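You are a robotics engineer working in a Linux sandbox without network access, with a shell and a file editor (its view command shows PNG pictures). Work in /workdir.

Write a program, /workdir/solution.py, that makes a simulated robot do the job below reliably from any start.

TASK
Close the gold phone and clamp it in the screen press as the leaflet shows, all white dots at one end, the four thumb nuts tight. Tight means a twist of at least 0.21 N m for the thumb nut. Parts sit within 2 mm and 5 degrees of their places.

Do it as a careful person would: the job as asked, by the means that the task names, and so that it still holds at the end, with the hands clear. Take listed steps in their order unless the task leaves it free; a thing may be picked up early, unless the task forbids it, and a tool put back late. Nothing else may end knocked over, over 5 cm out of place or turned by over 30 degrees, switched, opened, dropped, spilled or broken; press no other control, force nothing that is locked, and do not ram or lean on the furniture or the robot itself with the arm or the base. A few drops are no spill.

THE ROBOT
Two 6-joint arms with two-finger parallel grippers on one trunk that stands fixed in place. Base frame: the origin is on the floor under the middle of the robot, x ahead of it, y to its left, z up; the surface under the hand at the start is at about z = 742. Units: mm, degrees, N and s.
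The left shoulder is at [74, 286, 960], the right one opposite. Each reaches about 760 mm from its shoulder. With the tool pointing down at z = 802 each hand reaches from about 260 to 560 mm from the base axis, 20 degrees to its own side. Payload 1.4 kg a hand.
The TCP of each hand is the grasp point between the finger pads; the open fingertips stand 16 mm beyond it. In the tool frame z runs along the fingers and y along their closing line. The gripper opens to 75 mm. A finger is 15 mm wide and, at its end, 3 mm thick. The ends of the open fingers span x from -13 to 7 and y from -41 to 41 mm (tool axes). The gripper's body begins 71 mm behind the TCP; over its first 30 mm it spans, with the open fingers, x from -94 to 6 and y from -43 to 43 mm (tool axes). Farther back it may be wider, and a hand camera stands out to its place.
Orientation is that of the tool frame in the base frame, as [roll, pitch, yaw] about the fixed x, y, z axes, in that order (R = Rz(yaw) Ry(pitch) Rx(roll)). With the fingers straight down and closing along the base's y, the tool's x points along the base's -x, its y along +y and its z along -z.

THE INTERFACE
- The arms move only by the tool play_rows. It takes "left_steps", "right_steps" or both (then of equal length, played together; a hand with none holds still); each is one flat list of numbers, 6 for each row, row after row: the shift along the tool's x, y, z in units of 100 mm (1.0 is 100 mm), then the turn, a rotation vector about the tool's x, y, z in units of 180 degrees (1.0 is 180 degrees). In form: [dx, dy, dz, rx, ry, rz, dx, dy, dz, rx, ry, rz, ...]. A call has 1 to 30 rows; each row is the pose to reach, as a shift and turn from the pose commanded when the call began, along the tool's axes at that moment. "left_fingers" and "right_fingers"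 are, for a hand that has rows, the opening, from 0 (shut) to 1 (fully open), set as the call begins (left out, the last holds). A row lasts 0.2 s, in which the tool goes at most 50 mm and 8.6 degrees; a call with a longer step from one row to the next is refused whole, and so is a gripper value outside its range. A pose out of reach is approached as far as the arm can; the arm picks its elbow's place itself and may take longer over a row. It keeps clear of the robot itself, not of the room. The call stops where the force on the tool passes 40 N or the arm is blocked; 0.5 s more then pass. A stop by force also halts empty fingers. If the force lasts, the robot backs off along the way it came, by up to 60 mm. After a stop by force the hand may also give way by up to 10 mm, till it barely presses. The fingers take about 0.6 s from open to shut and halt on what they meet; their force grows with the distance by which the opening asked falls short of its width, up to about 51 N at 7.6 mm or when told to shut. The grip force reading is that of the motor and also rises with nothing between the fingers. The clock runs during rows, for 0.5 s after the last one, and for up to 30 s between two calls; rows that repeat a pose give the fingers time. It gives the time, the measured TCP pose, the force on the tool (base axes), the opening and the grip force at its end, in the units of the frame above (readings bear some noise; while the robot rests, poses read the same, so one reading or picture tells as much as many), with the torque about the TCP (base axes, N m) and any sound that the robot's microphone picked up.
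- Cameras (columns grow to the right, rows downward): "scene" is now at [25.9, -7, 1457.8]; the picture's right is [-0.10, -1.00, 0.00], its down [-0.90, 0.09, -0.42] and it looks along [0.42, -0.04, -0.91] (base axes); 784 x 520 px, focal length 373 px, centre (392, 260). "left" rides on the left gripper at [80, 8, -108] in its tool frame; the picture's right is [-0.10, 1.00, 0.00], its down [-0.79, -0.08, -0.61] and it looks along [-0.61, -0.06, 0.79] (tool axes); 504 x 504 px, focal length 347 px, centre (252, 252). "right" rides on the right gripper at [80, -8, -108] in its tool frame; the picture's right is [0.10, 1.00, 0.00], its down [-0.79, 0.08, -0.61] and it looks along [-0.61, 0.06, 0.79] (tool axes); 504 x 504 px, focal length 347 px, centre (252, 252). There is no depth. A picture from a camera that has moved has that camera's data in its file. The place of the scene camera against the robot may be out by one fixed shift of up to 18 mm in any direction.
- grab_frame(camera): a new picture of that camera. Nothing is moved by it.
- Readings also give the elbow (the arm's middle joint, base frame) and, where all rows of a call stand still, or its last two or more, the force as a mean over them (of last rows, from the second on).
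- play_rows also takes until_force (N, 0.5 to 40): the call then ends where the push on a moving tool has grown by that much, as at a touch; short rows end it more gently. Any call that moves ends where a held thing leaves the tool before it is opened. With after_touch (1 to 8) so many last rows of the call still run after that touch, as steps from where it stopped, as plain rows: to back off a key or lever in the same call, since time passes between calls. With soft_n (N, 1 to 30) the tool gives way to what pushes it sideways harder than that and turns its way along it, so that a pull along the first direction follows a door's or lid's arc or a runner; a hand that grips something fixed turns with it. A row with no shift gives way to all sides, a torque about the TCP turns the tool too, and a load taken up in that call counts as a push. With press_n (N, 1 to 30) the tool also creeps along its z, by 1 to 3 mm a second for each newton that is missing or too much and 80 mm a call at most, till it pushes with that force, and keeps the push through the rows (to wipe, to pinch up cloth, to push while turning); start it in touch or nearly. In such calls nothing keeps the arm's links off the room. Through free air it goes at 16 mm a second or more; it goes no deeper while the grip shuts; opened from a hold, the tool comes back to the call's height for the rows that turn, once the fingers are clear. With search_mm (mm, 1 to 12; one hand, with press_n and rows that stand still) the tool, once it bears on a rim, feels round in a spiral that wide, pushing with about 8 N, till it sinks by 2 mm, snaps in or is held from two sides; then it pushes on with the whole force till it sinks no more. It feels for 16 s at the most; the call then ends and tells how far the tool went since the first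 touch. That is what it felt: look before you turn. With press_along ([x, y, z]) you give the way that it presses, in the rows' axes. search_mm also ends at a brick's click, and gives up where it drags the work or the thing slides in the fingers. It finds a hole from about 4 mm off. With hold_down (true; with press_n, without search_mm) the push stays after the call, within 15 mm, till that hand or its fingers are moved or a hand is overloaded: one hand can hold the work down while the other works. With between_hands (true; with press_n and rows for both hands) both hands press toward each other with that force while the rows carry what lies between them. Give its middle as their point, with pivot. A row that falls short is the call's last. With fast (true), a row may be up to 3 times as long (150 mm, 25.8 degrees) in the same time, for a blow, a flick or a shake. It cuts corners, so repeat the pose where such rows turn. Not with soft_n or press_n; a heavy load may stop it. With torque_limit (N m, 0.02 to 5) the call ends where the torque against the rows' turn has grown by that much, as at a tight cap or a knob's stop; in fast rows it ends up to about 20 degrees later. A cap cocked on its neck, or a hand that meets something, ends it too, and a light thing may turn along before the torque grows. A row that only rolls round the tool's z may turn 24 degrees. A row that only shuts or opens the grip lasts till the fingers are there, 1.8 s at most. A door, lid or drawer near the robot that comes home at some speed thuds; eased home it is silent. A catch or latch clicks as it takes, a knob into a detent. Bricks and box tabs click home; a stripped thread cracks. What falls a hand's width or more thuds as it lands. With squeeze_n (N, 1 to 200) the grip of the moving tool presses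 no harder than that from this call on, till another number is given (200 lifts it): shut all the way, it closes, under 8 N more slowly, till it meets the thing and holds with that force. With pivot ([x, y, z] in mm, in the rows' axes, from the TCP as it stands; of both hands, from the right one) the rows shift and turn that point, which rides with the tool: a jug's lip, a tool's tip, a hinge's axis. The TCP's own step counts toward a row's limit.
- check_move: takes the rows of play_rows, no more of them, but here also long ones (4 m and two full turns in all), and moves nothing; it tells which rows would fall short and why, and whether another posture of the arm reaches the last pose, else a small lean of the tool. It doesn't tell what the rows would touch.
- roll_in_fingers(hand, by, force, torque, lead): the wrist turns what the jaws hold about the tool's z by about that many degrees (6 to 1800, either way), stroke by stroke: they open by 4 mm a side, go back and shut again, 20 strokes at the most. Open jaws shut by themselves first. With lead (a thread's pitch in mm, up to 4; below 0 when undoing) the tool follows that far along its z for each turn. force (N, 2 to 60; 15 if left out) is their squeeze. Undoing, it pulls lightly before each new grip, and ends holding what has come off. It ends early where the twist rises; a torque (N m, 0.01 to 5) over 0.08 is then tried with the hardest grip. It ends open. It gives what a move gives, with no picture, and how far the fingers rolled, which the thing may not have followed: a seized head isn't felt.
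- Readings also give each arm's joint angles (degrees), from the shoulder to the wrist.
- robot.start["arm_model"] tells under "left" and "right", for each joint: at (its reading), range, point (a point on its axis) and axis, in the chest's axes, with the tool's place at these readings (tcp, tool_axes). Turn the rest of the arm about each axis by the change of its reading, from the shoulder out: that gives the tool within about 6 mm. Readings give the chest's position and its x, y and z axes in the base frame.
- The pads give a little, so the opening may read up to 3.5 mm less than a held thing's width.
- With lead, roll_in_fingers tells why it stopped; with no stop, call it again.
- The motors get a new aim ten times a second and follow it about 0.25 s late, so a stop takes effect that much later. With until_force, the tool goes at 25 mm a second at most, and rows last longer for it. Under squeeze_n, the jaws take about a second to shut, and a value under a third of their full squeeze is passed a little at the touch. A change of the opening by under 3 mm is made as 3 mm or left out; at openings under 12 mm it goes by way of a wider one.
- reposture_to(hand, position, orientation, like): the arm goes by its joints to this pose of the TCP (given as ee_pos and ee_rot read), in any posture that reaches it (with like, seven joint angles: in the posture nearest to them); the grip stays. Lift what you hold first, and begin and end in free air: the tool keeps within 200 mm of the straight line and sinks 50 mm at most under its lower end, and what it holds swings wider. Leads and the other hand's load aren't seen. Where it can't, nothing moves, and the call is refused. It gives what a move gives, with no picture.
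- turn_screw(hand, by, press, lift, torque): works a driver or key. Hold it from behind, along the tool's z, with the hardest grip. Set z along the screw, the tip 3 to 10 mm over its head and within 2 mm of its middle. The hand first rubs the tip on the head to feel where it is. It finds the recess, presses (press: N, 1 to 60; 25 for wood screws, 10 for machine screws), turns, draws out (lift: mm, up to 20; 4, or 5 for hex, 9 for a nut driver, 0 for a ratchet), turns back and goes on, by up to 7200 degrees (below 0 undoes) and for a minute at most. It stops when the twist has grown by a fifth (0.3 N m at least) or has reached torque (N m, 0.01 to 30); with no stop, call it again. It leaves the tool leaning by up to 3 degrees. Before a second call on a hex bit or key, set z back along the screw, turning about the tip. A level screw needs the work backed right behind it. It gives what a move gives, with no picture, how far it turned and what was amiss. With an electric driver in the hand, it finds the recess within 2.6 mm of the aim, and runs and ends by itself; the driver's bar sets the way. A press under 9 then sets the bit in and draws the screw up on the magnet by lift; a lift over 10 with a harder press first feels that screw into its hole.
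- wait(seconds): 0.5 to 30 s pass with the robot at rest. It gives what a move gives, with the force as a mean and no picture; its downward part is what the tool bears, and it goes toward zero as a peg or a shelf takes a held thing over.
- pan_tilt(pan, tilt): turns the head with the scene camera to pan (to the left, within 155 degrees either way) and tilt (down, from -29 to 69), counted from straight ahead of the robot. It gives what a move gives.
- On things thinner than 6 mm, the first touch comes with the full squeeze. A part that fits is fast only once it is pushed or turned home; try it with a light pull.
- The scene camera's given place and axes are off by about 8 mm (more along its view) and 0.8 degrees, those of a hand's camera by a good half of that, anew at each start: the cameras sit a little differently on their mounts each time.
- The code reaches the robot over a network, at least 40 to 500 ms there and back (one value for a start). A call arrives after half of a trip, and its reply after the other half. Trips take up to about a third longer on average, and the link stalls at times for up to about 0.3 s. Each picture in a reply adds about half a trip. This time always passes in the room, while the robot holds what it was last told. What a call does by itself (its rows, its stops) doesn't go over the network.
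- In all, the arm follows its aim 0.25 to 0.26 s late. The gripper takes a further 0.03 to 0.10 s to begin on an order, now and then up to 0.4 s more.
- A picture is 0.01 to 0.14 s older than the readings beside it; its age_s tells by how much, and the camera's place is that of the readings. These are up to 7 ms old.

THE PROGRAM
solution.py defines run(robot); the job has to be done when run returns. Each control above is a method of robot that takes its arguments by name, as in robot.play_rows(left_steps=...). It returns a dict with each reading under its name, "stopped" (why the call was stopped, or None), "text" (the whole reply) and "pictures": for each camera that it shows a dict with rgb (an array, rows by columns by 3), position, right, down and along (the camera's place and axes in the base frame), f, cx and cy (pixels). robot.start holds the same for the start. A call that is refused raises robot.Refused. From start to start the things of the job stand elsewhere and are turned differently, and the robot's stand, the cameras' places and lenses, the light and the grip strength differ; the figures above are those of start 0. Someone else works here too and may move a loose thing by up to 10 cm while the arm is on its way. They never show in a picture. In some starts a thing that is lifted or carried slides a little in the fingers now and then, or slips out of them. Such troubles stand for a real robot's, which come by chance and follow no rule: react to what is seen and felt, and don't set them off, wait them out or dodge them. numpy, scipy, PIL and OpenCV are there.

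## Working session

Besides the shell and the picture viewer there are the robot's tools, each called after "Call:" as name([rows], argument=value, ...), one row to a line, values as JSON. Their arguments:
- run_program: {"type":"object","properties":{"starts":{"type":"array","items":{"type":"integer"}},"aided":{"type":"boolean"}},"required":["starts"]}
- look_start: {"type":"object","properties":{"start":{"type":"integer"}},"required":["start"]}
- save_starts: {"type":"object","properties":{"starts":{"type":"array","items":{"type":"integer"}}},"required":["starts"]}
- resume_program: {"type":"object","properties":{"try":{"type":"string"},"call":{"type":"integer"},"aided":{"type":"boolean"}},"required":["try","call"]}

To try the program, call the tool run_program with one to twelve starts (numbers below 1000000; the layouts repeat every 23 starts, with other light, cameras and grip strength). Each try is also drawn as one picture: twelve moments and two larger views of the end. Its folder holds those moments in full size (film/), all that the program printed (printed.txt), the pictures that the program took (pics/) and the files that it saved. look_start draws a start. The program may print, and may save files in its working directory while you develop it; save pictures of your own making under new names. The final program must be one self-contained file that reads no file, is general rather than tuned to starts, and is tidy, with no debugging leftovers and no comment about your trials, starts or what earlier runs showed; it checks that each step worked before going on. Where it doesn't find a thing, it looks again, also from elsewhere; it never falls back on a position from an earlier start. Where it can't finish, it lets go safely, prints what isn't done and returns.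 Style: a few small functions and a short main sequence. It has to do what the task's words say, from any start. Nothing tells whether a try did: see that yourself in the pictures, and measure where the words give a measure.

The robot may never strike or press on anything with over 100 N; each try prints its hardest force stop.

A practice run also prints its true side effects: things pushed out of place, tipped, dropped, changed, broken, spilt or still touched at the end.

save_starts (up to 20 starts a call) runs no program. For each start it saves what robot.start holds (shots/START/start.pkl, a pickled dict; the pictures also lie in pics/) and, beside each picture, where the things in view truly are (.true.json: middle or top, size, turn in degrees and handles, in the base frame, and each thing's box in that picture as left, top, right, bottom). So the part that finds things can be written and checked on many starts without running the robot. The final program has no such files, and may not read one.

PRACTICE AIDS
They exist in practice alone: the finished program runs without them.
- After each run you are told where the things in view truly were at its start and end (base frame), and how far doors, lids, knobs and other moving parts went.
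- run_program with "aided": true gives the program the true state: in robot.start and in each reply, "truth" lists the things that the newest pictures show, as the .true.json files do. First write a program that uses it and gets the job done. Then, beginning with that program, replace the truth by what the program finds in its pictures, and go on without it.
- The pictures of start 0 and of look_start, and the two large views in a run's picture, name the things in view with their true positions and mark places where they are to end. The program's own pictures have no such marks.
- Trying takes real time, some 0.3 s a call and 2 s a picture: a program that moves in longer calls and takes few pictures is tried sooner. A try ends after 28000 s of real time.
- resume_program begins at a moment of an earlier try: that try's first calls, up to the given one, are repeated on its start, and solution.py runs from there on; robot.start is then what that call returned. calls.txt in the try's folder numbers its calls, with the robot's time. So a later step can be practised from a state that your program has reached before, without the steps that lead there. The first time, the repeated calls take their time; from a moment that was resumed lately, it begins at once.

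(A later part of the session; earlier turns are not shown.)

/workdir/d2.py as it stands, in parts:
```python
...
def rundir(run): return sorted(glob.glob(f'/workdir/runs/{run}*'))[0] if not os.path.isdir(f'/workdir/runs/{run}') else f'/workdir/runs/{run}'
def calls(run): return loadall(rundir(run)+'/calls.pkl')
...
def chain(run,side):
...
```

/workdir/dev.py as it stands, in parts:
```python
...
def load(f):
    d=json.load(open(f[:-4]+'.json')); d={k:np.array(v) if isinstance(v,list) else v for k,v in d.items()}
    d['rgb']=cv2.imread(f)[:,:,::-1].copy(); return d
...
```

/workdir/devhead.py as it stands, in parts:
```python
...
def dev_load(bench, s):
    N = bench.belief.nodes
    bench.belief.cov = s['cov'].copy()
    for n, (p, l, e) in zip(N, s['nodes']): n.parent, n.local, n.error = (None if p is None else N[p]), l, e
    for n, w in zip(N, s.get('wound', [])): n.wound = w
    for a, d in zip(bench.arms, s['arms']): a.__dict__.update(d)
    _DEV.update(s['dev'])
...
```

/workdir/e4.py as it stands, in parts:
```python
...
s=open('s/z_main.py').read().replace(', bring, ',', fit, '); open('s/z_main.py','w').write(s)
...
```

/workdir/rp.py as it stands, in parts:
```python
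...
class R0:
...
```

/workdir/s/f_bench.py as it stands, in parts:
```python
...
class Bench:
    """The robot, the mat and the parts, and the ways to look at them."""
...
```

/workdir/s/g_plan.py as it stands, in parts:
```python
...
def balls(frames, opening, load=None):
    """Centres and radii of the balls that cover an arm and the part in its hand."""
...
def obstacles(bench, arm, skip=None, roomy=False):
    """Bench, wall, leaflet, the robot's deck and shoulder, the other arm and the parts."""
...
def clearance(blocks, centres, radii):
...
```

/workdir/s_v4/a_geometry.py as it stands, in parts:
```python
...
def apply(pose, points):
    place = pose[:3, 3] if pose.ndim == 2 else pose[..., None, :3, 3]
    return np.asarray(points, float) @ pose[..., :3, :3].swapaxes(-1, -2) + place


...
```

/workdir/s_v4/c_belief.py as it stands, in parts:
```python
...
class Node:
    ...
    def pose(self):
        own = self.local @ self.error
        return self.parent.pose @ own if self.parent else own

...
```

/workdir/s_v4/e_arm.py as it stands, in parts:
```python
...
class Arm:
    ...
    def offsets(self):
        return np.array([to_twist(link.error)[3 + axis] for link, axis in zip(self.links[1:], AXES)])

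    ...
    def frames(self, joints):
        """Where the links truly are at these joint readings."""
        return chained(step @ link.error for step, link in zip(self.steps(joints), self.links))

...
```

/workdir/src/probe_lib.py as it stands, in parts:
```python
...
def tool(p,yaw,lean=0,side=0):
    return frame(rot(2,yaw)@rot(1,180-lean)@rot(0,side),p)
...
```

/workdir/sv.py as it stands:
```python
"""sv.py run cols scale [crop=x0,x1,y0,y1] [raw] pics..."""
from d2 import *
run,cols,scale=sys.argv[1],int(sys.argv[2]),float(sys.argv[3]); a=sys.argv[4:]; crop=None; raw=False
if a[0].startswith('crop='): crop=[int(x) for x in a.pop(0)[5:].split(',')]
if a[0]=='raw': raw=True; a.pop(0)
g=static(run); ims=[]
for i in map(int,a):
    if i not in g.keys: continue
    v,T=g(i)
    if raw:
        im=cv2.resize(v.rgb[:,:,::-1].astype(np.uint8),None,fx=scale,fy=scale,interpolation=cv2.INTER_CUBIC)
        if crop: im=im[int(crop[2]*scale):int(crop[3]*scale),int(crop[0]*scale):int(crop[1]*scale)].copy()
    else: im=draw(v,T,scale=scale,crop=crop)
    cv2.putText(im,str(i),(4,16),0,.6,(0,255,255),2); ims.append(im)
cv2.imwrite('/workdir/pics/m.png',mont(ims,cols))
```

```bash
cd /workdir && cat rp.py; cat > t27.py <<'E'
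from rp import *
for run,mk in (('032_start48',654),('032_start48',668),('032_start48',682),('032_start48',696),('032_start48',717),('032_start48',765)):
    C=calls(run)
    class R: start=C[0][2]
    b=Bench(R); dev_load(b,pickle.load(open(rundir(run)+'/mark_%d.pkl'%mk,'rb')))
    a=b.arms[0]; c,r=balls(a.frames(a.joints),a.opening); y=apply(inv(b.mat.pose),c)
    k=np.argsort(y[:,1]-r)[:4]
    print(mk,a.joints.round(),a.offsets.round(1),[(int(i),(y[i]).round().tolist(),r[i]) for i in k], 'wall normal in link4', (inv(a.frames(a.joints)[4])@b.mat.pose)[:3,1].round(2),'link4 origin',apply(inv(b.mat.pose),a.frames(a.joints)[4][:3,3]).round())
E
python3 t27.py 2>&1 | tail -12
```

```text
"""replay helper: bench as logged at a picture"""
from d2 import *
class R0:
    start=pickle.load(open('/workdir/shots/0/start.pkl','rb'))
_G={}
def replay(run,pic):
    if run not in _G: _G.clear(); _G[run]=static(run),{c[3]:c[2].get('truth') for c in calls(run)}
    g,TR=_G[run]; v,p=g.raw[pic]; b=Bench(R0); N=b.belief.nodes
    for kind,pose,m,s,idx,par in sorted(v['things'],key=lambda t:t[0]!='phone' and t[0]!='base' and t[0]!='palm'):
        if par is None: continue
        P=b.room if kind=='palm' else N[par]; N[idx].hang(P,inv(P.pose)@pose,EXACT); N[idx].match,N[idx].seen=m,s
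    rgb=p['rgb'] if p['rgb'].ndim==3 else cv2.imdecode(p['rgb'],1)
    cam=b.head if rgb.shape[1]>600 else min(b.arms,key=lambda a:norm(a.tool.pose[:3,3]-v['camera'][:3,3])).camera
    cam.hang(cam.parent,inv(cam.parent.pose)@v['camera'],EXACT)
    return b,View({**p,'rgb':rgb},cam),TR[v['call']]
Traceback (most recent call last):
  File "/workdir/t27.py", line 5, in <module>
    b=Bench(R); dev_load(b,pickle.load(open(rundir(run)+'/mark_%d.pkl'%mk,'rb')))
                ^^^^^^^^
NameError: name 'dev_load' is not defined. Did you mean: 'dev_log'?
```

```bash
cd /workdir && cat >> rp.py <<'E'
def from_mark(run,mk):
    b=Bench(R0); s=pickle.load(open(rundir(run)+'/mark_%d.pkl'%mk,'rb')); N=b.belief.nodes; b.belief.cov=s['cov'].copy()
    for n,(p,l,e) in zip(N,s['nodes']): n.parent,n.local,n.error=(None if p is None else N[p]),l,e
    for a,d in zip(b.arms,s['arms']): a.__dict__.update(d)
    return b
E
cat > t27.py <<'E'
from rp import *
for mk in (654,668,682,696,717,765):
    b=from_mark('032_start48',mk)
    a=b.arms[0]; c,r=balls(a.frames(a.joints),a.opening); y=apply(inv(b.mat.pose),c)
    k=np.argsort(y[:,1]-r)[:3]
    print(mk,a.joints.round(),a.offsets.round(1),[(int(i),(y[i]).round().tolist(),int(r[i])) for i in k], 'normal in link4', (inv(a.frames(a.joints)[4])@b.mat.pose)[:3,1].round(2),'link4',apply(inv(b.mat.pose),a.frames(a.joints)[4][:3,3]).round(), 'tool',apply(inv(b.mat.pose),a.tool.pose[:3,3]).round())
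    bl=obstacles(b,a,roomy=True); print('   ',[int(clearance([k],c,r)) for k in bl])
E
python3 t27.py 2>&1 | tail -14; cat runs/032_start48/printed.txt | tail -5
```

```text
654 [-31.  66.  24.  64.   4.   9.] [-0.1  0.9  0.6  1.6  0.9 -3.7] [(5, [-88.0, -219.0, 274.0], 45), (28, [-120.0, -243.0, 163.0], 17), (31, [-122.0, -231.0, 185.0], 23)] normal in link4 [ 0.89  0.25 -0.38] link4 [-110. -136.  318.] tool [-103. -191.   81.]
    [70, 361, 54, 264, 227, 221, 210, 113, 129, 209, 260, 200, 211, 136, 130, 170, 116, 245, 194, 60]
668 [-36.  54.  49.  43. -15. -15.] [-0.1  0.9  0.6  1.6  0.9 -3.7] [(28, [-128.0, -238.0, 171.0], 17), (31, [-138.0, -226.0, 191.0], 23), (5, [-149.0, -202.0, 277.0], 45)] normal in link4 [ 0.85  0.15 -0.51] link4 [-164. -112.  309.] tool [-119. -193.   84.]
    [73, 366, 64, 282, 228, 202, 160, 150, 169, 236, 310, 241, 227, 153, 165, 227, 154, 296, 221, 64]
682 [-36.  55.  48.  44. -15. -15.] [-0.1  0.9  0.6  1.6  0.9 -3.7] [(28, [-126.0, -238.0, 168.0], 17), (31, [-136.0, -226.0, 188.0], 23), (5, [-147.0, -203.0, 274.0], 45)] normal in link4 [ 0.85  0.16 -0.5 ] link4 [-161. -114.  307.] tool [-119. -192.   81.]
    [70, 366, 64, 280, 228, 203, 162, 148, 168, 235, 308, 240, 226, 151, 164, 226, 153, 294, 219, 62]
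696 [-31.  60.  42.  43.   5.  10.] [-0.1  0.9  0.6  1.6  0.9 -3.7] [(28, [-122.0, -249.0, 161.0], 17), (17, [-70.0, -244.0, 161.0], 17), (31, [-125.0, -234.0, 181.0], 23)] normal in link4 [ 0.81  0.24 -0.53] link4 [-115. -118.  296.] tool [-100. -212.   72.]
    [62, 361, 52, 260, 233, 215, 207, 98, 114, 195, 252, 194, 206, 130, 114, 160, 101, 237, 180, 46]
717 [-31.  66.  24.  63.   5.  11.] [-0.1  0.9  0.6  1.6  0.9 -3.7] [(5, [-90.0, -220.0, 272.0], 45), (28, [-124.0, -243.0, 161.0], 17), (17, [-73.0, -238.0, 159.0], 17)] normal in link4 [ 0.89  0.24 -0.39] link4 [-111. -136.  315.] tool [-105. -192.   78.]
    [67, 360, 54, 265, 227, 222, 209, 110, 126, 205, 257, 198, 213, 137, 127, 167, 113, 242, 190, 56]
765 [-25.  63.  33.  51.  26.  36.] [-0.2  0.9  0.6  1.6  0.9 -3.7] [(17, [-61.0, -246.0, 176.0], 17), (32, [-52.0, -230.0, 194.0], 23), (28, [-109.0, -228.0, 180.0], 17)] normal in link4 [ 0.81  0.35 -0.47] link4 [ -58. -112.  304.] tool [ -81. -212.   86.]
    [76, 363, 55, 217, 242, 224, 261, 81, 105, 125, 193, 180, 182, 125, 97, 120, 90, 179, 110, 59]
Stopped: the left arm was stopped: stopped in row 9 (left hand): the arm was blocked (hand on something outside); the commanded pose is now the measured one. Not done: a nut, tightening the nuts
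```

```bash
cd /workdir && cat > t27.py <<'E'
from rp import *
run='032_start48'
Ch={c['n']:c for c in chain(run,'left')}
for mk in (654,668,696):
    b=from_mark(run,mk); a=b.arms[0]
    print(mk, Ch[mk]['r']['text'][:420].replace('\n',' | '))
    for q in Ch[mk]['Q']:
        c,r=balls(a.frames(q),a.opening); y=apply(inv(b.mat.pose),c); k=np.argsort(y[:,1]-r)[:3]
        print('  ',q.round(),[(int(i),(y[i]).round().tolist(),int(r[i])) for i in k],'tool',apply(inv(b.mat.pose),a.frames(q)[-1][:3,3]).round())
print([apply(inv(b.mat.pose),p.pose[:3,3]).round() for p in b.parts if p.kind=='nut'])
E
python3 t27.py 2>&1 | tail -34; for r in 027_start2 031_start25; do grep -h "plan nut\|STOPPED" runs/$r/log.txt | cut -c1-170; done
```

```text
654 time_s: 1021.7 | left_ee_pos: [555.2, -1.1, 828.8] | left_ee_rot: [179.5, 26.0, 139.1] | left_wrist_force: [3.2, -1.3, 0.6] | left_torque: [0.08, 0.07, -0.08] | left_gripper_width: 42.6 | left_finger_force: 0.1 | left_joint angles: [30.9, 66.6, 0.0, 37.4, 50.3, 86.2, -9.0] | left_elbow: [285.1, 165.1, 1065.0] | right_ee_pos: [214.6, -232.8, 1021.1] | right_ee_rot: [-179.7, 11.7, -156.6] | right_wrist_force: [0.1, 0.1, 0.2] | right_torque: [
   [-30.  45.  63.  34.   5.  11.] [(28, [-128.0, -206.0, 189.0], 17), (17, [-75.0, -201.0, 189.0], 17), (31, [-130.0, -190.0, 208.0], 23)] tool [-104. -172.   99.]
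   [-31.  49.  58.  37.   4.  10.] [(28, [-126.0, -217.0, 177.0], 17), (17, [-73.0, -211.0, 177.0], 17), (31, [-128.0, -202.0, 196.0], 23)] tool [-104. -180.   88.]
   [-31.  55.  49.  40.   3.   8.] [(28, [-124.0, -235.0, 163.0], 17), (17, [-72.0, -228.0, 163.0], 17), (31, [-126.0, -220.0, 183.0], 23)] tool [-103. -196.   75.]
   [-32.  64.  35.  46.   2.   7.] [(28, [-120.0, -258.0, 149.0], 17), (17, [-68.0, -250.0, 149.0], 17), (31, [-123.0, -244.0, 169.0], 23)] tool [-100. -218.   61.]
   [-32.  69.  28.  50.   2.   7.] [(28, [-119.0, -268.0, 140.0], 17), (31, [-123.0, -253.0, 160.0], 23), (17, [-68.0, -259.0, 140.0], 17)] tool [-100. -226.   52.]
   [-32.  71.  24.  51.   2.   6.] [(28, [-119.0, -271.0, 135.0], 17), (31, [-123.0, -257.0, 156.0], 23), (17, [-67.0, -262.0, 135.0], 17)] tool [-100. -229.   48.]
668 time_s: 1041.7 | left_ee_pos: [542.0, -13.7, 833.8] | left_ee_rot: [174.5, 35.9, 161.1] | left_wrist_force: [2.9, -1.4, 0.2] | left_torque: [0.07, 0.01, 0.05] | left_gripper_width: 42.6 | left_finger_force: 0.0 | left_joint angles: [36.4, 54.2, 0.0, 63.0, 29.6, 105.5, 14.7] | left_elbow: [247.9, 160.9, 1114.0] | right_ee_pos: [214.7, -232.8, 1021.1] | right_ee_rot: [-179.7, 11.7, -156.6] | right_wrist_force: [-0.4, -0.7, 0.2] | right_torque
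   [-35.  46.  62.  35.  -9.  -9.] [(28, [-137.0, -217.0, 192.0], 17), (31, [-145.0, -203.0, 211.0], 23), (5, [-145.0, -172.0, 297.0], 45)] tool [-127. -178.  102.]
   [-36.  47.  62.  32. -10. -10.] [(28, [-138.0, -225.0, 190.0], 17), (31, [-146.0, -210.0, 208.0], 23), (5, [-148.0, -177.0, 293.0], 45)] tool [-126. -190.   98.]
   [-36.  47.  62.  32. -10. -10.] [(28, [-138.0, -225.0, 190.0], 17), (31, [-146.0, -210.0, 208.0], 23), (5, [-148.0, -177.0, 293.0], 45)] tool [-126. -190.   98.]
   [-36.  48.  61.  33. -11. -10.] [(28, [-136.0, -227.0, 184.0], 17), (31, [-144.0, -212.0, 202.0], 23), (5, [-148.0, -180.0, 287.0], 45)] tool [-124. -190.   92.]
   [-36.  56.  51.  35. -15. -15.] [(28, [-121.0, -249.0, 163.0], 17), (31, [-131.0, -235.0, 181.0], 23), (5, [-143.0, -204.0, 265.0], 45)] tool [-112. -211.   72.]
   [-36.  64.  41.  37. -18. -19.] [(28, [-107.0, -265.0, 141.0], 17), (31, [-119.0, -252.0, 159.0], 23), (5, [-139.0, -223.0, 241.0], 45)] tool [-102. -229.   49.]
   [-36.  64.  41.  37. -18. -20.] [(28, [-107.0, -266.0, 139.0], 17), (31, [-119.0, -253.0, 157.0], 23), (5, [-139.0, -224.0, 239.0], 45)] tool [-102. -230.   48.]
   [-36.  63.  41.  37. -18. -19.] [(28, [-108.0, -267.0, 145.0], 17), (31, [-120.0, -254.0, 163.0], 23), (5, [-139.0, -223.0, 245.0], 45)] tool [-102. -232.   53.]
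   [-36.  63.  41.  37. -18. -19.] [(28, [-108.0, -267.0, 145.0], 17), (31, [-120.0, -254.0, 163.0], 23), (5, [-139.0, -223.0, 245.0], 45)] tool [-102. -232.   53.]
   [-36.  63.  41.  37. -18. -19.] [(28, [-108.0, -267.0, 145.0], 17), (31, [-120.0, -254.0, 163.0], 23), (5, [-139.0, -223.0, 245.0], 45)] tool [-102. -232.   53.]
696 time_s: 1080.9 | left_ee_pos: [571.1, -13.8, 821.5] | left_ee_rot: [177.4, 35.7, 136.5] | left_wrist_force: [4.3, -2.3, 0.6] | left_torque: [0.01, 0.06, -0.01] | left_gripper_width: 42.1 | left_finger_force: 0.0 | left_joint angles: [31.0, 59.7, 0.0, 55.7, 29.1, 85.3, -10.2] | left_elbow: [273.1, 172.0, 1092.9] | right_ee_pos: [214.8, -232.7, 1021.1] | right_ee_rot: [-179.7, 11.7, -156.6] | right_wrist_force: [0.0, -1.3, -0.2] | right_torqu
   [-30.  45.  63.  34.   5.  11.] [(28, [-125.0, -205.0, 193.0], 17), (17, [-73.0, -200.0, 193.0], 17), (31, [-128.0, -189.0, 212.0], 23)] tool [-102. -172.  102.]
   [-31.  50.  57.  36.   5.  11.] [(28, [-126.0, -218.0, 174.0], 17), (17, [-74.0, -213.0, 174.0], 17), (31, [-128.0, -203.0, 193.0], 23)] tool [-103. -182.   84.]
   [-31.  56.  49.  40.   4.  10.] [(28, [-124.0, -236.0, 161.0], 17), (17, [-73.0, -230.0, 161.0], 17), (31, [-127.0, -221.0, 181.0], 23)] tool [-102. -198.   73.]
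   [-31.  65.  35.  46.   3.   9.] [(28, [-122.0, -259.0, 148.0], 17), (17, [-70.0, -252.0, 148.0], 17), (31, [-124.0, -244.0, 168.0], 23)] tool [-100. -219.   60.]
   [-32.  69.  27.  50.   3.   9.] [(28, [-121.0, -268.0, 140.0], 17), (17, [-69.0, -261.0, 140.0], 17), (31, [-124.0, -253.0, 160.0], 23)] tool [-100. -227.   52.]
   [-32.  72.  23.  52.   3.   8.] [(28, [-121.0, -271.0, 135.0], 17), (17, [-69.0, -264.0, 135.0], 17), (31, [-124.0, -257.0, 156.0], 23)] tool [-100. -230.   48.]
[array([-52.,  30.,  41.]), array([111.,  80.,  41.]), array([87., -8., 41.]), array([ -97., -240.,    0.])]
[341 507s] plan nut left direct off -0 az -90 lean 0 0.01 0.01 0.02 [ -20.   59.   52.   67.   -0. -100.] [-23.  31.  91.  56.  -0. 102.]
[398 632s] plan nut left direct off 0 az 90 lean 0 0.01 0.01 0.02 [  1.   5. 145.  27.  -1. 100.] [ 0. 46. 66. 66. -1. 95.]
[458 756s] plan nut left direct off -1 az -75 lean 8 0.22 0.03 0.38 [ -13.   67.   39.   69.    7. -109.] [  4.  53.  53.  70.   7. -96.]
[470 774s] plan nut left direct off -8 az 165 lean 32 0.47 0.02 0.91 [-13.  62.  48.  36.   6.  14.] [-2. 37. 84. 26.  6. 15.]
[534 901s] plan nut left direct off -8 az 135 lean 48 1.12 0.01 2.22 [-29.  61.  61.  10.  14.  17.] [  1.   4. 146. -18.  11.  15.]
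[288 543s] plan nut left direct off 0 az 90 lean 0 0.01 0.01 0.02 [  1.   5. 145.  28.  -1. 100.] [-23.  31.  91.  56.  -0. 102.]
[310 583s] plan nut left direct off -0 az -120 lean 0 0.01 0.01 0.02 [-16.  58.  55.  65.  -0. -32.] [-17.  41.  74.  63.  -0.  17.]
[360 682s] plan nut left direct off -0 az 180 lean 0 0.01 0.01 0.02 [-36.  28. 111.  39.  -0.  86.] [-23.  31.  91.  56.  -0. 102.]
[409 804s] plan nut left direct off -0 az -90 lean 0 0.01 0.01 0.02 [ -20.   58.   54.   66.   -0. -104.] [ 1. 51. 56. 71. -1. 65.]
```

```bash
cd /workdir && grep -n '"mat"' s/b_shapes.py; for r in 027_start2 031_start25 032_start48; do grep -h "found mat" runs/$r/log.txt | cut -c1-170; done; echo; grep -H "found mat" runs/0{27,28,29,31,32}_start*/log.txt | awk '{print $1,$(NF-2),$(NF-1)}' | sed 's/runs.//; s/.log.txt:.[0-9]*//' | tr '\n' ';'; python3 sv.py 032_start48 1 1.5 1
```

```text
87:    "mat": Shape(10, prism(box(-175, 175, -277.5, 277.5), -2, 0, (105, 105, 105), shade=0.8, trust=0.3),
[5 9s] found mat [449.89 238.33 742.  ] 44.91 0.00 0.89 1.37 3
[5 8s] found mat [500.28 223.68 742.  ] 44.35 0.01 0.57 0.96 3

029_start0 0.69 1.12;029_start12 0.98 1.47;029_start18 0.92 1.39;029_start19 0.99 1.53;029_start21 0.84 1.27;029_start22 0.98 1.46;029_start3 0.89 1.46;029_start5 0.81 1.30;029_start6 0.99 1.51;029_start8 0.93 1.39;031_start24 0.98 1.47;031_start25 0.89 1.37;031_start27 0.99 1.52;031_start28 0.93 1.48;031_start29 0.98 1.44;031_start30 0.95 1.42;031_start34 0.67 1.11;031_start36 0.98 1.50;031_start37 0.98 1.53;031_start43 0.92 1.45;032_start44 0.79 1.22;032_start45 0.95 1.45;032_start46 0.94 1.37;032_start47 0.98 1.54;032_start48 0.57 0.96;032_start49 0.89 1.41;032_start50 0.79 1.34;032_start51 0.93 1.40;032_start52 0.98 1.46;032_start53 0.83 1.24;032_start54 0.94 1.40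;032_start55 0.99 1.58;
```

View /workdir/pics/m.png

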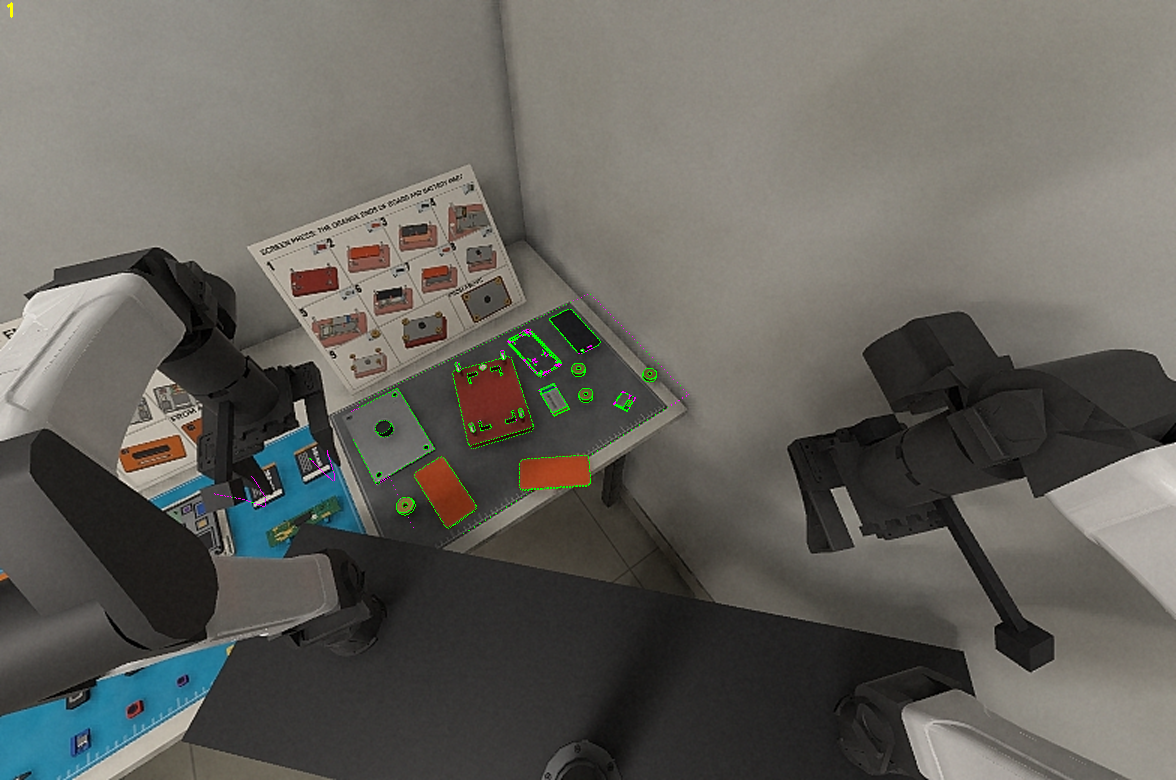

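```bash
cd /workdir && cat s/d_vision.py; sed -n 1,84p s/b_shapes.py
```

```text
# ---------------------------------------------------------------- matching shapes to a picture

CHANNELS = np.float32([[0.3, 0.5, 0.2], [1.0, -1.0, 0.0], [0.5, 0.5, -1.0]])
WIDE = ((4, 16), (2, 6), (1, 4), (1, 3))
NEAR = ((2, 9), (1, 4), (1, 3))
FINE = ((1, 6), (1, 3))
SHINY = ("plate", "screen", "nut")
GOOD_MATCH, SURE_MATCH, WELL_SEEN = 0.45, 0.65, 15


def cast(things, camera, slopes):
    """Colour, depth and index of the thing that each ray from a camera meets first."""
    rays = np.c_[slopes.reshape(-1, 2), np.ones(slopes.size // 2)]
    u, v = rays[:, 0].copy(), rays[:, 1].copy()
    colour, depth, owner = np.full(rays.shape, 150.0), np.full(len(rays), np.inf), np.full(len(rays), -1)
    for index, thing in enumerate(things):
        pose = thing.pose
        eye, back, up = inv(pose) @ camera, inv(camera) @ pose, (0, 0, 1) if thing.kind == "robot" else pose[Z, :3]
        for solid in thing.shape.solids:
            corners = apply(back, solid.corners)
            at = corners[:, :2] / np.maximum(corners[:, 2:], 1e-3)
            low, high = (at.min(0), at.max(0)) if corners[:, 2].min() > 1 else ((-9, -9), (9, 9))
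            near = np.flatnonzero((u >= low[0]) & (u <= high[0]) & (v >= low[1]) & (v <= high[1]))
            if not len(near) or corners[:, 2].max() < 1:
                continue
            slope = rays[near] @ (solid.planes[:, :3] @ eye[:3, :3]).T + 1e-12
            reach = -(solid.planes @ eye[:, 3]) / slope
            entry = np.where(slope < 0, reach, -np.inf)
            first = entry.max(1)
            hit = (first < np.where(slope > 0, reach, np.inf).min(1)) & (first > 0) & (first < depth[near])
            near = near[hit]
            colour[near], depth[near], owner[near] = solid.colours(up)[entry[hit].argmax(1)], first[hit], index
    shape = slopes.shape[:-1]
    return (colour @ CHANNELS.T).reshape(*shape, 3), depth.reshape(shape), owner.reshape(shape)


def tops(things, points):
    """The height of these things, seen from far above, at each point."""
    sky = shift(*points.reshape(-1, 3).mean(0)[:2], 1e5) @ turn(X, 180.0)
    rays = apply(inv(sky), points)
    return np.maximum(1e5 - cast(things, sky, rays[..., :2] / rays[..., 2:])[1], SURFACE - 2)


def resting(shape, pose, supports):
    """The pose in which a shape comes to lie on what is under it."""
    foot = shape.grid(27, 9, 0) * (*(1 - 2.5 / shape.half), 0)
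    heights = tops(supports, apply(levelled(pose, SURFACE), foot))
    along, across, height = linprog((0, 0, 1), -(foot + (0, 0, 1)), -heights, bounds=(None, None)).x
    return levelled(pose, height) @ turn(Y, -np.degrees(np.arctan(along))) @ turn(X, np.degrees(np.arctan(across)))


class View:
    """A picture, in brightness and two colour differences, and the node of its camera."""

    def __init__(self, picture, camera):
        rgb = picture["rgb"].astype(np.float32)
        self.camera, self.focal = camera, picture["f"]
        self.centre, self.size = np.array([picture["cx"], picture["cy"]]) - 0.5, np.array(rgb.shape[1::-1])
        self.rgb = rgb  #DEV
        some = rgb[::6, ::6].reshape(-1, 3) + 1
        tint = some / some.mean(1, keepdims=True)
        grey = np.median(tint[np.ptp(tint, axis=1) <= max(0.35, np.ptp(tint, axis=1).min())], 0)
        image = rgb / grey @ CHANNELS.T
        self.levels = {step: cv2.GaussianBlur(image, (0, 0), blur) for step, blur in ((1, 0.6), (2, 1.6), (4, 3.4))}

    def project(self, points):
        local = apply(inv(self.camera.pose), points)
        return local[..., :2] / np.maximum(local[..., 2:], 1e-3) * self.focal + self.centre, local[..., 2]

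    def inside(self, pixels, border=0):
        return ((pixels > border) & (pixels < self.size - 1 - border)).all(-1)

    def sample(self, pixels, step=1):
        u, v = np.moveaxis(np.clip(pixels, -1e4, 1e4).astype(np.float32), -1, 0)
        return cv2.remap(self.levels[step], u, v, cv2.INTER_LINEAR, borderMode=cv2.BORDER_REPLICATE)

    def cast(self, things, pixels):
        return cast(things, self.camera.pose, (pixels - self.centre) / self.focal)

    def shows_face(self, things, part):
        """Whether most of a part's upper face is in sight, and not edge on."""
        pixels = self.project(apply(part.pose, part.shape.grid(7, 5, part.shape.face) * (0.8, 0.8, 1)))[0]
        own = [index for index, thing in enumerate(things) if thing is part or thing.rests_on(part)]
        eye = apply(inv(part.pose), self.camera.pose[:3, 3])
        return eye[Z] > 0.35 * norm(eye) and (self.inside(pixels) & np.isin(self.cast(things, pixels)[2], own)).mean() > 0.5

    def shows_reversed(self, things, part):
        """Whether the mark of a part shows at the other end than it should."""
        mark = part.shape.solids[1].corners.mean(0) + 0.6 * combinations((-1, 1), (-1, 1), (0,)).T
        pixels = self.project(apply(part.pose, [mark, mark * (-1, -1, 1)]))[0]
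        colour, _, owner = self.cast(things, pixels)
        expected, seen = (np.subtract(*pair.mean(1)) for pair in (colour, self.sample(pixels)))
        shown = self.inside(pixels).all() and (owner == things.index(part)).all()
        return shown and seen @ expected < -0.35 * expected @ expected


class Edges:
    """The edge points that a view should show, and how well the picture matches at offsets across each."""

    def __init__(self, view, things, wanted, step, reach):
        self.step, self.offsets = step, np.arange(-2 * reach, 2 * reach + 1) * step / 2
        self.gather(view, wanted)
        self.keep(view.inside(self.pixels, 3 * step) & (self.depth > 20))
        self.keep(view.cast(things, self.pixels)[1] > self.depth - 0.3)
        self.expect(view, things, wanted)
        if len(self.owner):
            self.compare(view, reach)

    def keep(self, mask):
        for name in ("owner", "shiny", "weight", "pixels", "depth", "normal", "jacobian"):
            setattr(self, name, getattr(self, name)[mask])

    def gather(self, view, wanted):
        columns = [self.outline(view, thing) for thing in wanted]
        self.owner = np.repeat(np.arange(len(wanted)), [len(column[0]) for column in columns])
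        self.shiny = np.array([thing.kind in SHINY for thing in wanted])[self.owner]
        *plain, blocks = zip(*columns)
        self.pixels, self.depth, self.normal, self.weight = map(np.concatenate, plain)
        self.jacobian = block_diag(*blocks)

    def outline(self, view, thing):
        """Pixel, depth, normal, weight and shift per twist for a thing's silhouette and sharp edges."""
        pose, rows = inv(view.camera.pose) @ thing.pose, thing.shape.samples
        sight = inv(pose)[:3, 3] - rows[:, :3]
        one, other = (sight * rows[:, 6:9]).sum(1) > 0, (sight * rows[:, 9:12]).sum(1) > 0
        rows = rows[(one != other) | (one & ((rows[:, 6:9] * rows[:, 9:12]).sum(1) < 0.5))][::self.step]
        local, direction = apply(pose, rows[:, :3]), rows[:, 3:6] @ pose[:3, :3].T
        depth = np.maximum(local[:, 2:], 1)
        flat = local[:, :2] / depth
        along = direction[:, :2] - flat * direction[:, 2:]
        length = norm(along, axis=1) + 1e-9
        normal = along[:, ::-1] * (1, -1) / length[:, None]
        pull = np.c_[normal, -(flat * normal).sum(1)] * view.focal / depth @ pose[:3, :3]
        weight = rows[:, 12] * np.minimum(1, length * np.minimum(1, view.focal / depth[:, 0]))
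        jacobian = np.c_[pull, np.radians(np.cross(rows[:, :3], pull))]
        return flat * view.focal + view.centre, depth[:, 0], normal, weight, jacobian

    def expect(self, view, things, wanted):
        across = np.arange(-9.5, 10) * self.step / 2
        colour, _, owner = view.cast(things, self.pixels[:, None] + across[:, None] * self.normal[:, None])
        slope = np.diff(colour, axis=1)
        contrast = norm(slope[:, 9], axis=1)
        masks = [index for index, thing in enumerate(things) if thing.kind == "robot" and thing not in wanted]
        good = (contrast > 12) & ~np.isin(owner, masks).any(1)
        self.weight = self.weight * np.minimum(1, contrast / 70) ** 2
        self.keep(good)
        self.pattern = gaussian_filter1d(slope[good], 2.2, axis=1, mode="constant")[:, 3:-3]

    def compare(self, view, reach):
        """Correlates with the pattern; on shiny things also with reversed brightness, at colour edges by hue alone."""
        across = np.arange(-2 * reach - 6.5, 2 * reach + 7) * self.step / 2
        line = self.pixels[:, None] + across[:, None] * self.normal[:, None]
        along = (self.normal[:, ::-1] * (1, -1))[:, None] * self.step
        slope = np.diff(sum(view.sample(line + k * along, self.step) for k in (-1.3, 0, 1.3)) / 3, axis=1)
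        window = np.exp(-0.5 * (np.arange(-6, 7) / 4.0) ** 2)
        slide = np.lib.stride_tricks.sliding_window_view
        cross = np.einsum("nsck,nkc->nsc", slide(slope, 13, axis=1), self.pattern * window[:, None])
        own, seen = (window @ self.pattern ** 2)[:, None], slide(slope ** 2, 13, axis=1) @ window

        def correlation(weights):
            size = np.abs(weights)
            return cross @ weights / np.sqrt((own @ size + 4) * ((seen + 0.06 * own) @ size + 4))

        self.score = np.max([correlation((1, 1, 1)), 0.8 * correlation((-1, 1, 1)) * self.shiny[:, None],
                             0.9 * correlation((0, 1, 1)) * (own @ (0, 1, 1) > 250)], 0)

    def rough(self, prior):
        """The offsets, within a few sigma of the prior, that lay the most edges on good matches."""
        rng = np.random.default_rng(0)
        pick = rng.permutation(len(self.owner))[:350]
        modes, sizes, _ = np.linalg.svd(self.jacobian @ np.linalg.cholesky(prior), full_matrices=False)
        modes = (modes * sizes)[:, :10]
        count = modes.shape[1]
        mean, spread = np.zeros(count), np.eye(count)
        for width in (9, 7, 5, 5, 3, 1):
            table = np.pad(maximum_filter1d(np.clip(self.score[pick], 0, 1) ** 3, width, axis=1), ((0, 0), (1, 1)))
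            tries = np.vstack([mean, rng.multivariate_normal(mean, spread, 1200)])
            cell = np.clip((tries @ modes[pick].T - self.offsets[0]) * 2 / self.step + 1.5, 0, table.shape[1] - 1)
            gain = table[np.arange(len(pick)), cell.astype(int)] @ self.weight[pick] / self.weight[pick].sum()
            best = tries[np.argsort(0.003 * (tries ** 2).sum(1) - gain)[:50]]
            mean, spread = best[:4].mean(0), np.cov(best.T) + 1e-5 * np.eye(count)
        return modes @ best[0]

    def nearest(self, expected, width):
        """Offset and quality of the best match near the expected offset of each edge."""
        score, rows = self.score, np.arange(len(self.score))
        peak = (score[:, 1:-1] >= score[:, :-2]) & (score[:, 1:-1] > score[:, 2:])
        distance = (self.offsets[1:-1] - expected[:, None]) / width
        k = (np.clip(score[:, 1:-1], 0, 1) ** 2 * peak / (1 + distance ** 2)).argmax(1) + 1
        a, b, c = score[rows, k - 1], score[rows, k], score[rows, k + 1]
        fraction = np.clip(0.5 * (a - c) / np.minimum(a - 2 * b + c, -1e-9), -0.5, 0.5)
        return self.offsets[k] + fraction * self.step / 2, np.clip((b - 0.4) / 0.35, 0, 1) * peak[rows, k - 1]

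    def fit(self, prior, moved, expected, weight):
        """Robust least squares. Gives the gain, the pull on the prior and how well each edge matches."""
        for width in np.array([2.0, 1.4, 1.0, 0.7, 0.7]) * self.step:
            offset, quality = self.nearest(expected, 1.5 * width)
            trust = weight * quality / (1 + ((offset - expected) / width) ** 2) ** 2 / self.step ** 2
            information = self.jacobian.T @ (self.jacobian * trust[:, None])
            damping = inv(np.eye(len(prior)) + information @ prior)
            pull = damping @ (self.jacobian.T @ (trust * offset) + information @ moved)
            expected = self.jacobian @ (prior @ pull - moved)
        return damping @ information, pull, quality * (np.abs(offset - expected) < 1.3 * self.step)


def align(view, things, wanted, schedule):
    """Updates the belief so that the edges of `wanted` fit the picture, and notes how well each one does."""
    belief = view.camera.belief
    total, counted, learnt = np.zeros(len(belief.cov)), np.ones(len(wanted)), 0.0
    jitter = np.diag(np.tile(np.square([0.15, 0.15, 0.3, 0.3, 0.3, 0.15]), len(wanted)))
    for thing in wanted:
        thing.seen = thing.match = 0.0
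    for step, reach in schedule:
        edges = Edges(view, things, wanted, step, reach)
        if len(edges.owner) < 10:
            continue
        relative = np.vstack([thing.jacobian(thing.pose) - view.camera.jacobian(thing.pose) for thing in wanted])
        lever = belief.cov @ relative.T
        prior = relative @ lever + jitter
        expected = edges.rough(prior) if (step, reach) == schedule[0] else np.zeros(len(edges.owner))
        gain, pull, good = edges.fit(prior, relative @ total, expected, edges.weight * counted[edges.owner])
        belief.nudge(lever @ pull - total)
        total, learnt = lever @ pull, lever @ gain @ lever.T
        for index, thing in enumerate(wanted):
            weight = edges.weight * (edges.owner == index)
            thing.seen, thing.match = weight.sum(), weight @ good / (weight.sum() + 1e-9)
            counted[index] = step > 1 or (thing.match > 0.3 and thing.seen > 5)
    belief.cov = belief.cov - learnt
    belief.cov = (belief.cov + belief.cov.T) / 2


# ---------------------------------------------------------------- finding shapes in a picture

def features(image):
    """Colour slopes and hue, scaled so that faint and strong ones count almost alike."""
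    image = cv2.GaussianBlur(np.float32(image), (0, 0), 0.9)
    slopes = np.dstack([cv2.Sobel(image, -1, 1, 0), cv2.Sobel(image, -1, 0, 1)])
    hue = image[..., 1:] / (image[..., :1] + 20)
    return (slopes / np.sqrt((slopes ** 2).sum(2, keepdims=True) + 40 ** 2),
            hue / np.sqrt((hue ** 2).sum(2, keepdims=True) + 0.25 ** 2))


def ground_pixels(view, middle, cells, cell):
    span = np.arange(-cells, cells + 1) * cell
    return view.project(middle + np.dstack([*np.meshgrid(span, span), np.zeros((len(span), len(span)))]))[0]


def likely_poses(view, thing, ground, others, radius, count):
    """Likeness and pose where the picture, seen from above, looks most like a thing, within `radius` of it."""
    start, shape, first = thing.pose[:3, 3], thing.shape, heading(thing.pose) - SYMMETRY.get(thing.kind, 0) / 2
    cell = max(1.0, norm(shape.half) / 45, radius / 220)
    middle, small, large = start + (0, 0, shape.face), int(norm(shape.half) / cell) + 5, int(radius / cell)
    pixels, patch = ground_pixels(view, middle, large + small, cell), ground_pixels(view, middle, small, cell)
    free = view.inside(pixels, 2) & (view.cast(others, pixels)[2] < 0)
    free = cv2.erode(np.float32(free), np.ones((3, 3)))[..., None]
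    slopes, hue = features(view.sample(pixels))
    size = [fft.next_fast_len(len(pixels), True)] * 2
    spectrum = fft.rfft2(np.dstack([slopes, hue, (hue ** 2).sum(2), np.ones_like(free)]) * free, size, (0, 1))
    peaks = []
    for angle in first + np.arange(0, SYMMETRY.get(thing.kind, 360), 4 if small > 30 else 8):
        thing.local = inv(thing.parent.pose) @ shift(*start) @ turn(Z, angle)
        colour, _, owner = view.cast([thing, *ground], patch)
        slopes, hue = features(colour)
        body = np.float32(owner == 0)
        slopes *= cv2.dilate(body, np.ones((5, 5)))[..., None]
        body = 0.3 * body[..., None] / (body.sum() + 1)
        kernel = np.dstack([slopes / ((slopes ** 2).sum() + 1), 2 * hue * body, -body, -(hue ** 2 * body).sum(2)])
        product = (spectrum * fft.rfft2(kernel, size, (0, 1)).conj()).sum(2)
        score = np.float32(fft.irfft2(product, size)[:2 * large + 1, :2 * large + 1])
        y, x = np.nonzero(score == cv2.dilate(score, np.ones((9, 9))))
        peaks += [(score[y[k], x[k]], x[k] - large, y[k] - large, angle) for k in np.argsort(-score[y, x])[:count]]
    found = []
    for likeness, x, y, angle in sorted(peaks, reverse=True):
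        pose = shift(cell * x, cell * y) @ shift(*start) @ turn(Z, angle)
        if len(found) < count and all(norm(to_twist(inv(other) @ pose)) > 15 for _, other in found):
            found.append((likeness, pose))
    return found


# ---------------------------------------------------------------- shapes

class Solid:
    """A convex body of one colour. Upright faces are darker by `shade`; `trust` weighs its edges."""

    def __init__(self, corners, colour, shade=0.65, trust=1.0):
        self.corners, self.colour, self.shade, self.trust = np.array(corners, float), colour, shade, trust
        hull = ConvexHull(self.corners)
        self.planes, face = np.unique(hull.equations.round(6) + 0.0, axis=0, return_inverse=True)
        face, normals = face.ravel(), self.planes[:, :3]
        self.edges = [(*self.corners[np.delete(hull.simplices[i], k)], normals[face[i]], normals[face[j]])
                      for i, near in enumerate(hull.neighbors) for k, j in enumerate(near) if face[i] < face[j]]

    def colours(self, up):
        return np.outer(self.shade + (1 - self.shade) * np.abs(self.planes[:, :3] @ up), self.colour)

    def samples(self, spacing):
        """Rows of point, edge direction, the two face normals and weight."""
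        printed = np.ptp(self.corners[:, 2]) < 0.25
        for a, b, one, other in self.edges:
            length = norm(b - a)
            if self.trust and length > 0.3 and not (printed and max(one[2], other[2]) < 0.9):
                count, weight = max(1, round(length / spacing)), self.trust * min(1, length / spacing)
                for k in range(count):
                    yield [*(a + (b - a) * (k + 0.5) / count), *((b - a) / length), *one, *other, weight]


class Shape:
    """Solids that move as one: the main body, the mark that tells its ends apart, and the rest."""

    def __init__(self, spacing, *solids):
        self.solids = solids
        self.samples = np.array([row for solid in solids for row in solid.samples(spacing)]).reshape(-1, 13)
        self.half, self.face = solids[0].corners.max(0)[:2], solids[0].corners[:, 2].max()
        self.top = max(solid.corners[:, 2].max() for solid in solids)

    def grid(self, along, across, height):
        """Points spread over its outline."""
        return combinations(np.linspace(-1, 1, along), np.linspace(-1, 1, across), (1,)).T * (*self.half, height)


def prism(outline, low, high, colour, **look):
    return Solid([(x, y, z) for x, y in outline for z in (low, high)], colour, **look)


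def box(x0, x1, y0, y1):
    return np.array([(x0, y0), (x1, y0), (x1, y1), (x0, y1)], float)


def disc(x, y, radius, step=30):
    angle = np.radians(np.arange(0, 360, step))
    return np.stack([x + radius * np.cos(angle), y + radius * np.sin(angle)], 1)


def rounded(length, width, radius):
    angle = np.radians([90 * corner + 30 * k for corner in range(4) for k in range(4)])
    middles = np.repeat(CORNERS, 4, 0) * (np.array([length, width]) / 2 - radius)
    return middles + radius * np.stack([np.cos(angle), np.sin(angle)], 1)


def rim(outer, inner, low, high, colour, **look):
    return [prism([outer[k - 1], outer[k], inner[k], inner[k - 1]], low, high, colour, **look)
            for k in range(len(outer))]


def corner_guides(middle, half, leg, thick, low, high):
    x, y = half
    legs = box(x, x + thick, y - leg, y + thick), box(x - leg, x, y, y + thick)
    return [prism(one * corner + middle, low, high, BLACK, shade=0.9) for corner in CORNERS for one in legs]


def finger(side):
    tip = [(x, y, 16) for x in (7, -5) for y in (0, 2)]
    knee = [(6.5, 0, -11), (6.5, 7.3, -11), (-25, 0.8, -11), (-25, 7, -11)]
    root = [(6.5, 3, -61), (6.5, 24, -61), (6.5, 24, -52), (-70, 3, -45), (-70, 24, -45), (-70, 3, -61)]
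    return Shape(1.5, Solid(np.array(tip + knee) * (1, side, 1), CHARCOAL, shade=1),
                 Solid(np.array(knee + root) * (1, side, 1), CHARCOAL, shade=1, trust=0.3))


BLACK, CHARCOAL, WHITE, STEEL, BRASS = (30, 30, 30), (45, 45, 45), (220, 218, 210), (170, 170, 170), (170, 130, 55)
CORNERS = np.array([(1, 1), (-1, 1), (-1, -1), (1, -1)])
STUDS, STUD_TOP, GUIDE_TOP, RAIL_HEIGHT = CORNERS * (72.0, 45.0), 55.0, 24.0, 7.0
```

```bash
cd /workdir && sed -n 85,107p s/b_shapes.py; cat t23.py; cat ed.py; du -sh runs; ls runs | sed 's/_start.*//' | uniq -c | tr '\n' ' '; ls runs/*/calls.pkl | wc -l; df -h . | tail -1
```

```text
BOARD_POCKET, BATTERY_POCKET = (-39.0, -3.0), (20.0, 0.0)
SHAPES = {
    "mat": Shape(10, prism(box(-175, 175, -277.5, 277.5), -2, 0, (105, 105, 105), shade=0.8, trust=0.3),
                 prism(box(-205, 440, -308, 295), -30, -2, WHITE, trust=0)),
    "base": Shape(3, prism(rounded(179.7, 121.5, 7.4), 3, 16, (165, 55, 50)),
                  prism(disc(-79, 0, 7.4), 16, 16.2, WHITE),
                  *corner_guides((0, 0), (62.9, 29.8), 16, 3.4, 16, GUIDE_TOP),
                  *[prism(disc(*stud, 4), 16, 36, (140, 90, 85), shade=0.8, trust=0) for stud in STUDS],
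                  *[prism(disc(*stud, 4), 36, STUD_TOP, STEEL, shade=0.8, trust=0.6) for stud in STUDS]),
    "plate": Shape(3, prism(box(-84, 84, -56, 56), 0, 5, (190, 190, 195), shade=0.55),
                   prism(disc(0, 0, 14), 12, 27, CHARCOAL),
                   *[prism(disc(*stud, 5), 5, 5.1, CHARCOAL) for stud in STUDS]),
    "pad": Shape(2.5, prism(rounded(123.8, 57.8, 6.5), 1.1, 5, (235, 95, 45), shade=0.75)),
    "screen": Shape(2.5, prism(rounded(123.8, 57.7, 6.4), 1.2, 3, (42, 42, 42), shade=0.9, trust=0.6),
                    prism(disc(-56, 18, 3.3), 3, 3.1, WHITE, trust=3),
                    prism(box(-57, -55.1, -5.6, 5.6), 3, 3.1, (150, 150, 150), trust=2)),
    "phone": Shape(2.5, prism(rounded(123.5, 57.5, 7), 1, 1.1, (150, 125, 85), trust=0),
                   prism(disc(-52.1, 22.1, 3.15), 1.3, 1.5, WHITE),
                   *rim(rounded(124, 58, 7), rounded(120.4, 54.4, 5.2), 1.2, 6.4, (200, 170, 115), shade=0.42, trust=0.6),
                   prism(rounded(116, 49.7, 3), 1.1, 1.3, (85, 85, 87), trust=0.3),
                   *corner_guides(BOARD_POCKET, (15.5, 18.5), 7, 1.6, 1.3, 2.2),
                   *corner_guides(BATTERY_POCKET, (34.6, 17.5), 10, 1.6, 1.3, 2.2)),
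    "battery": Shape(2, prism(box(-33.6, 33.6, -16.8, 16.8), 1.1, 2.7, STEEL, trust=0),
from rp import *
def test(run,pics,kind,idx=None,verbose=False):
    import d2
    if not verbose: d2.dev_find=lambda *a:0
    for pic in pics:
        b,v,T=replay(run,pic); p=b.parts[idx if idx is not None else KINDS.index(kind)]; t=time.time()
        p.hang(b.room,p.pose,EXACT)
        print(run,pic,'head' if v.camera is b.head else 'hand',end=' ')
        b.find(v,p,apply(b.mat.pose,(0,0,0)),370,True)
        B=[t for t in T if 'press base' in t['name']]; off=b.base.pose[:2,3]-B[0]['centre'][:2] if B else 0
        print('      true',[(*(np.array(x['centre'][:2])+off).round().tolist(),x['centre'][2],x['yaw'],x['tilt']) for x in T if x['name'].endswith(kind) and 'tablet' not in x['name']],'%.0fs'%(time.time()-t))
if __name__=='__main__':
    test('027_start6',(56,57,58,59,60),'board')
def sub(f,a,b):
    import glob
    f=glob.glob('/workdir/s/'+f+'_*')[0] if len(f)==1 else f
    s=open(f).read(); assert s.count(a)==1,(f,a,s.count(a)); open(f,'w').write(s.replace(a,b))
def func(f,name,text):
    """replace a def (any indent) by text"""
    import glob,re
    f=glob.glob('/workdir/s/'+f+'_*')[0] if len(f)==1 else f
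    L=open(f).read().split('\n'); I=[i for i,l in enumerate(L) if re.match(r'\s*(def|class) '+name+r'[(:]',l)]; assert len(I)==1,(name,I)
    i=I[0]; ind=len(L[i])-len(L[i].lstrip()); j=i+1
    while j<len(L) and (not L[j].strip() or len(L[j])-len(L[j].lstrip())>ind): j+=1
    while not L[j-1].strip(): j-=1
    if not text:
        while j<len(L)-1 and not L[j].strip(): j+=1
    open(f,'w').write('\n'.join(L[:i]+(text.strip('\n').split('\n') if text else [])+L[j:]))
7.5G	runs
      1 002       1 004       1 005       1 006       1 007       1 008       3 009       1 010       1 011       1 012       1 013       1 014       1 015       1 016       1 017       1 018       2 019       6 020       2 021       4 022       6 023       1 024       1 025       1 026       8 027      10 028      10 029       1 030      10 031      12 032 83
/dev/vda        252G  9.0G   73G  11% /
```

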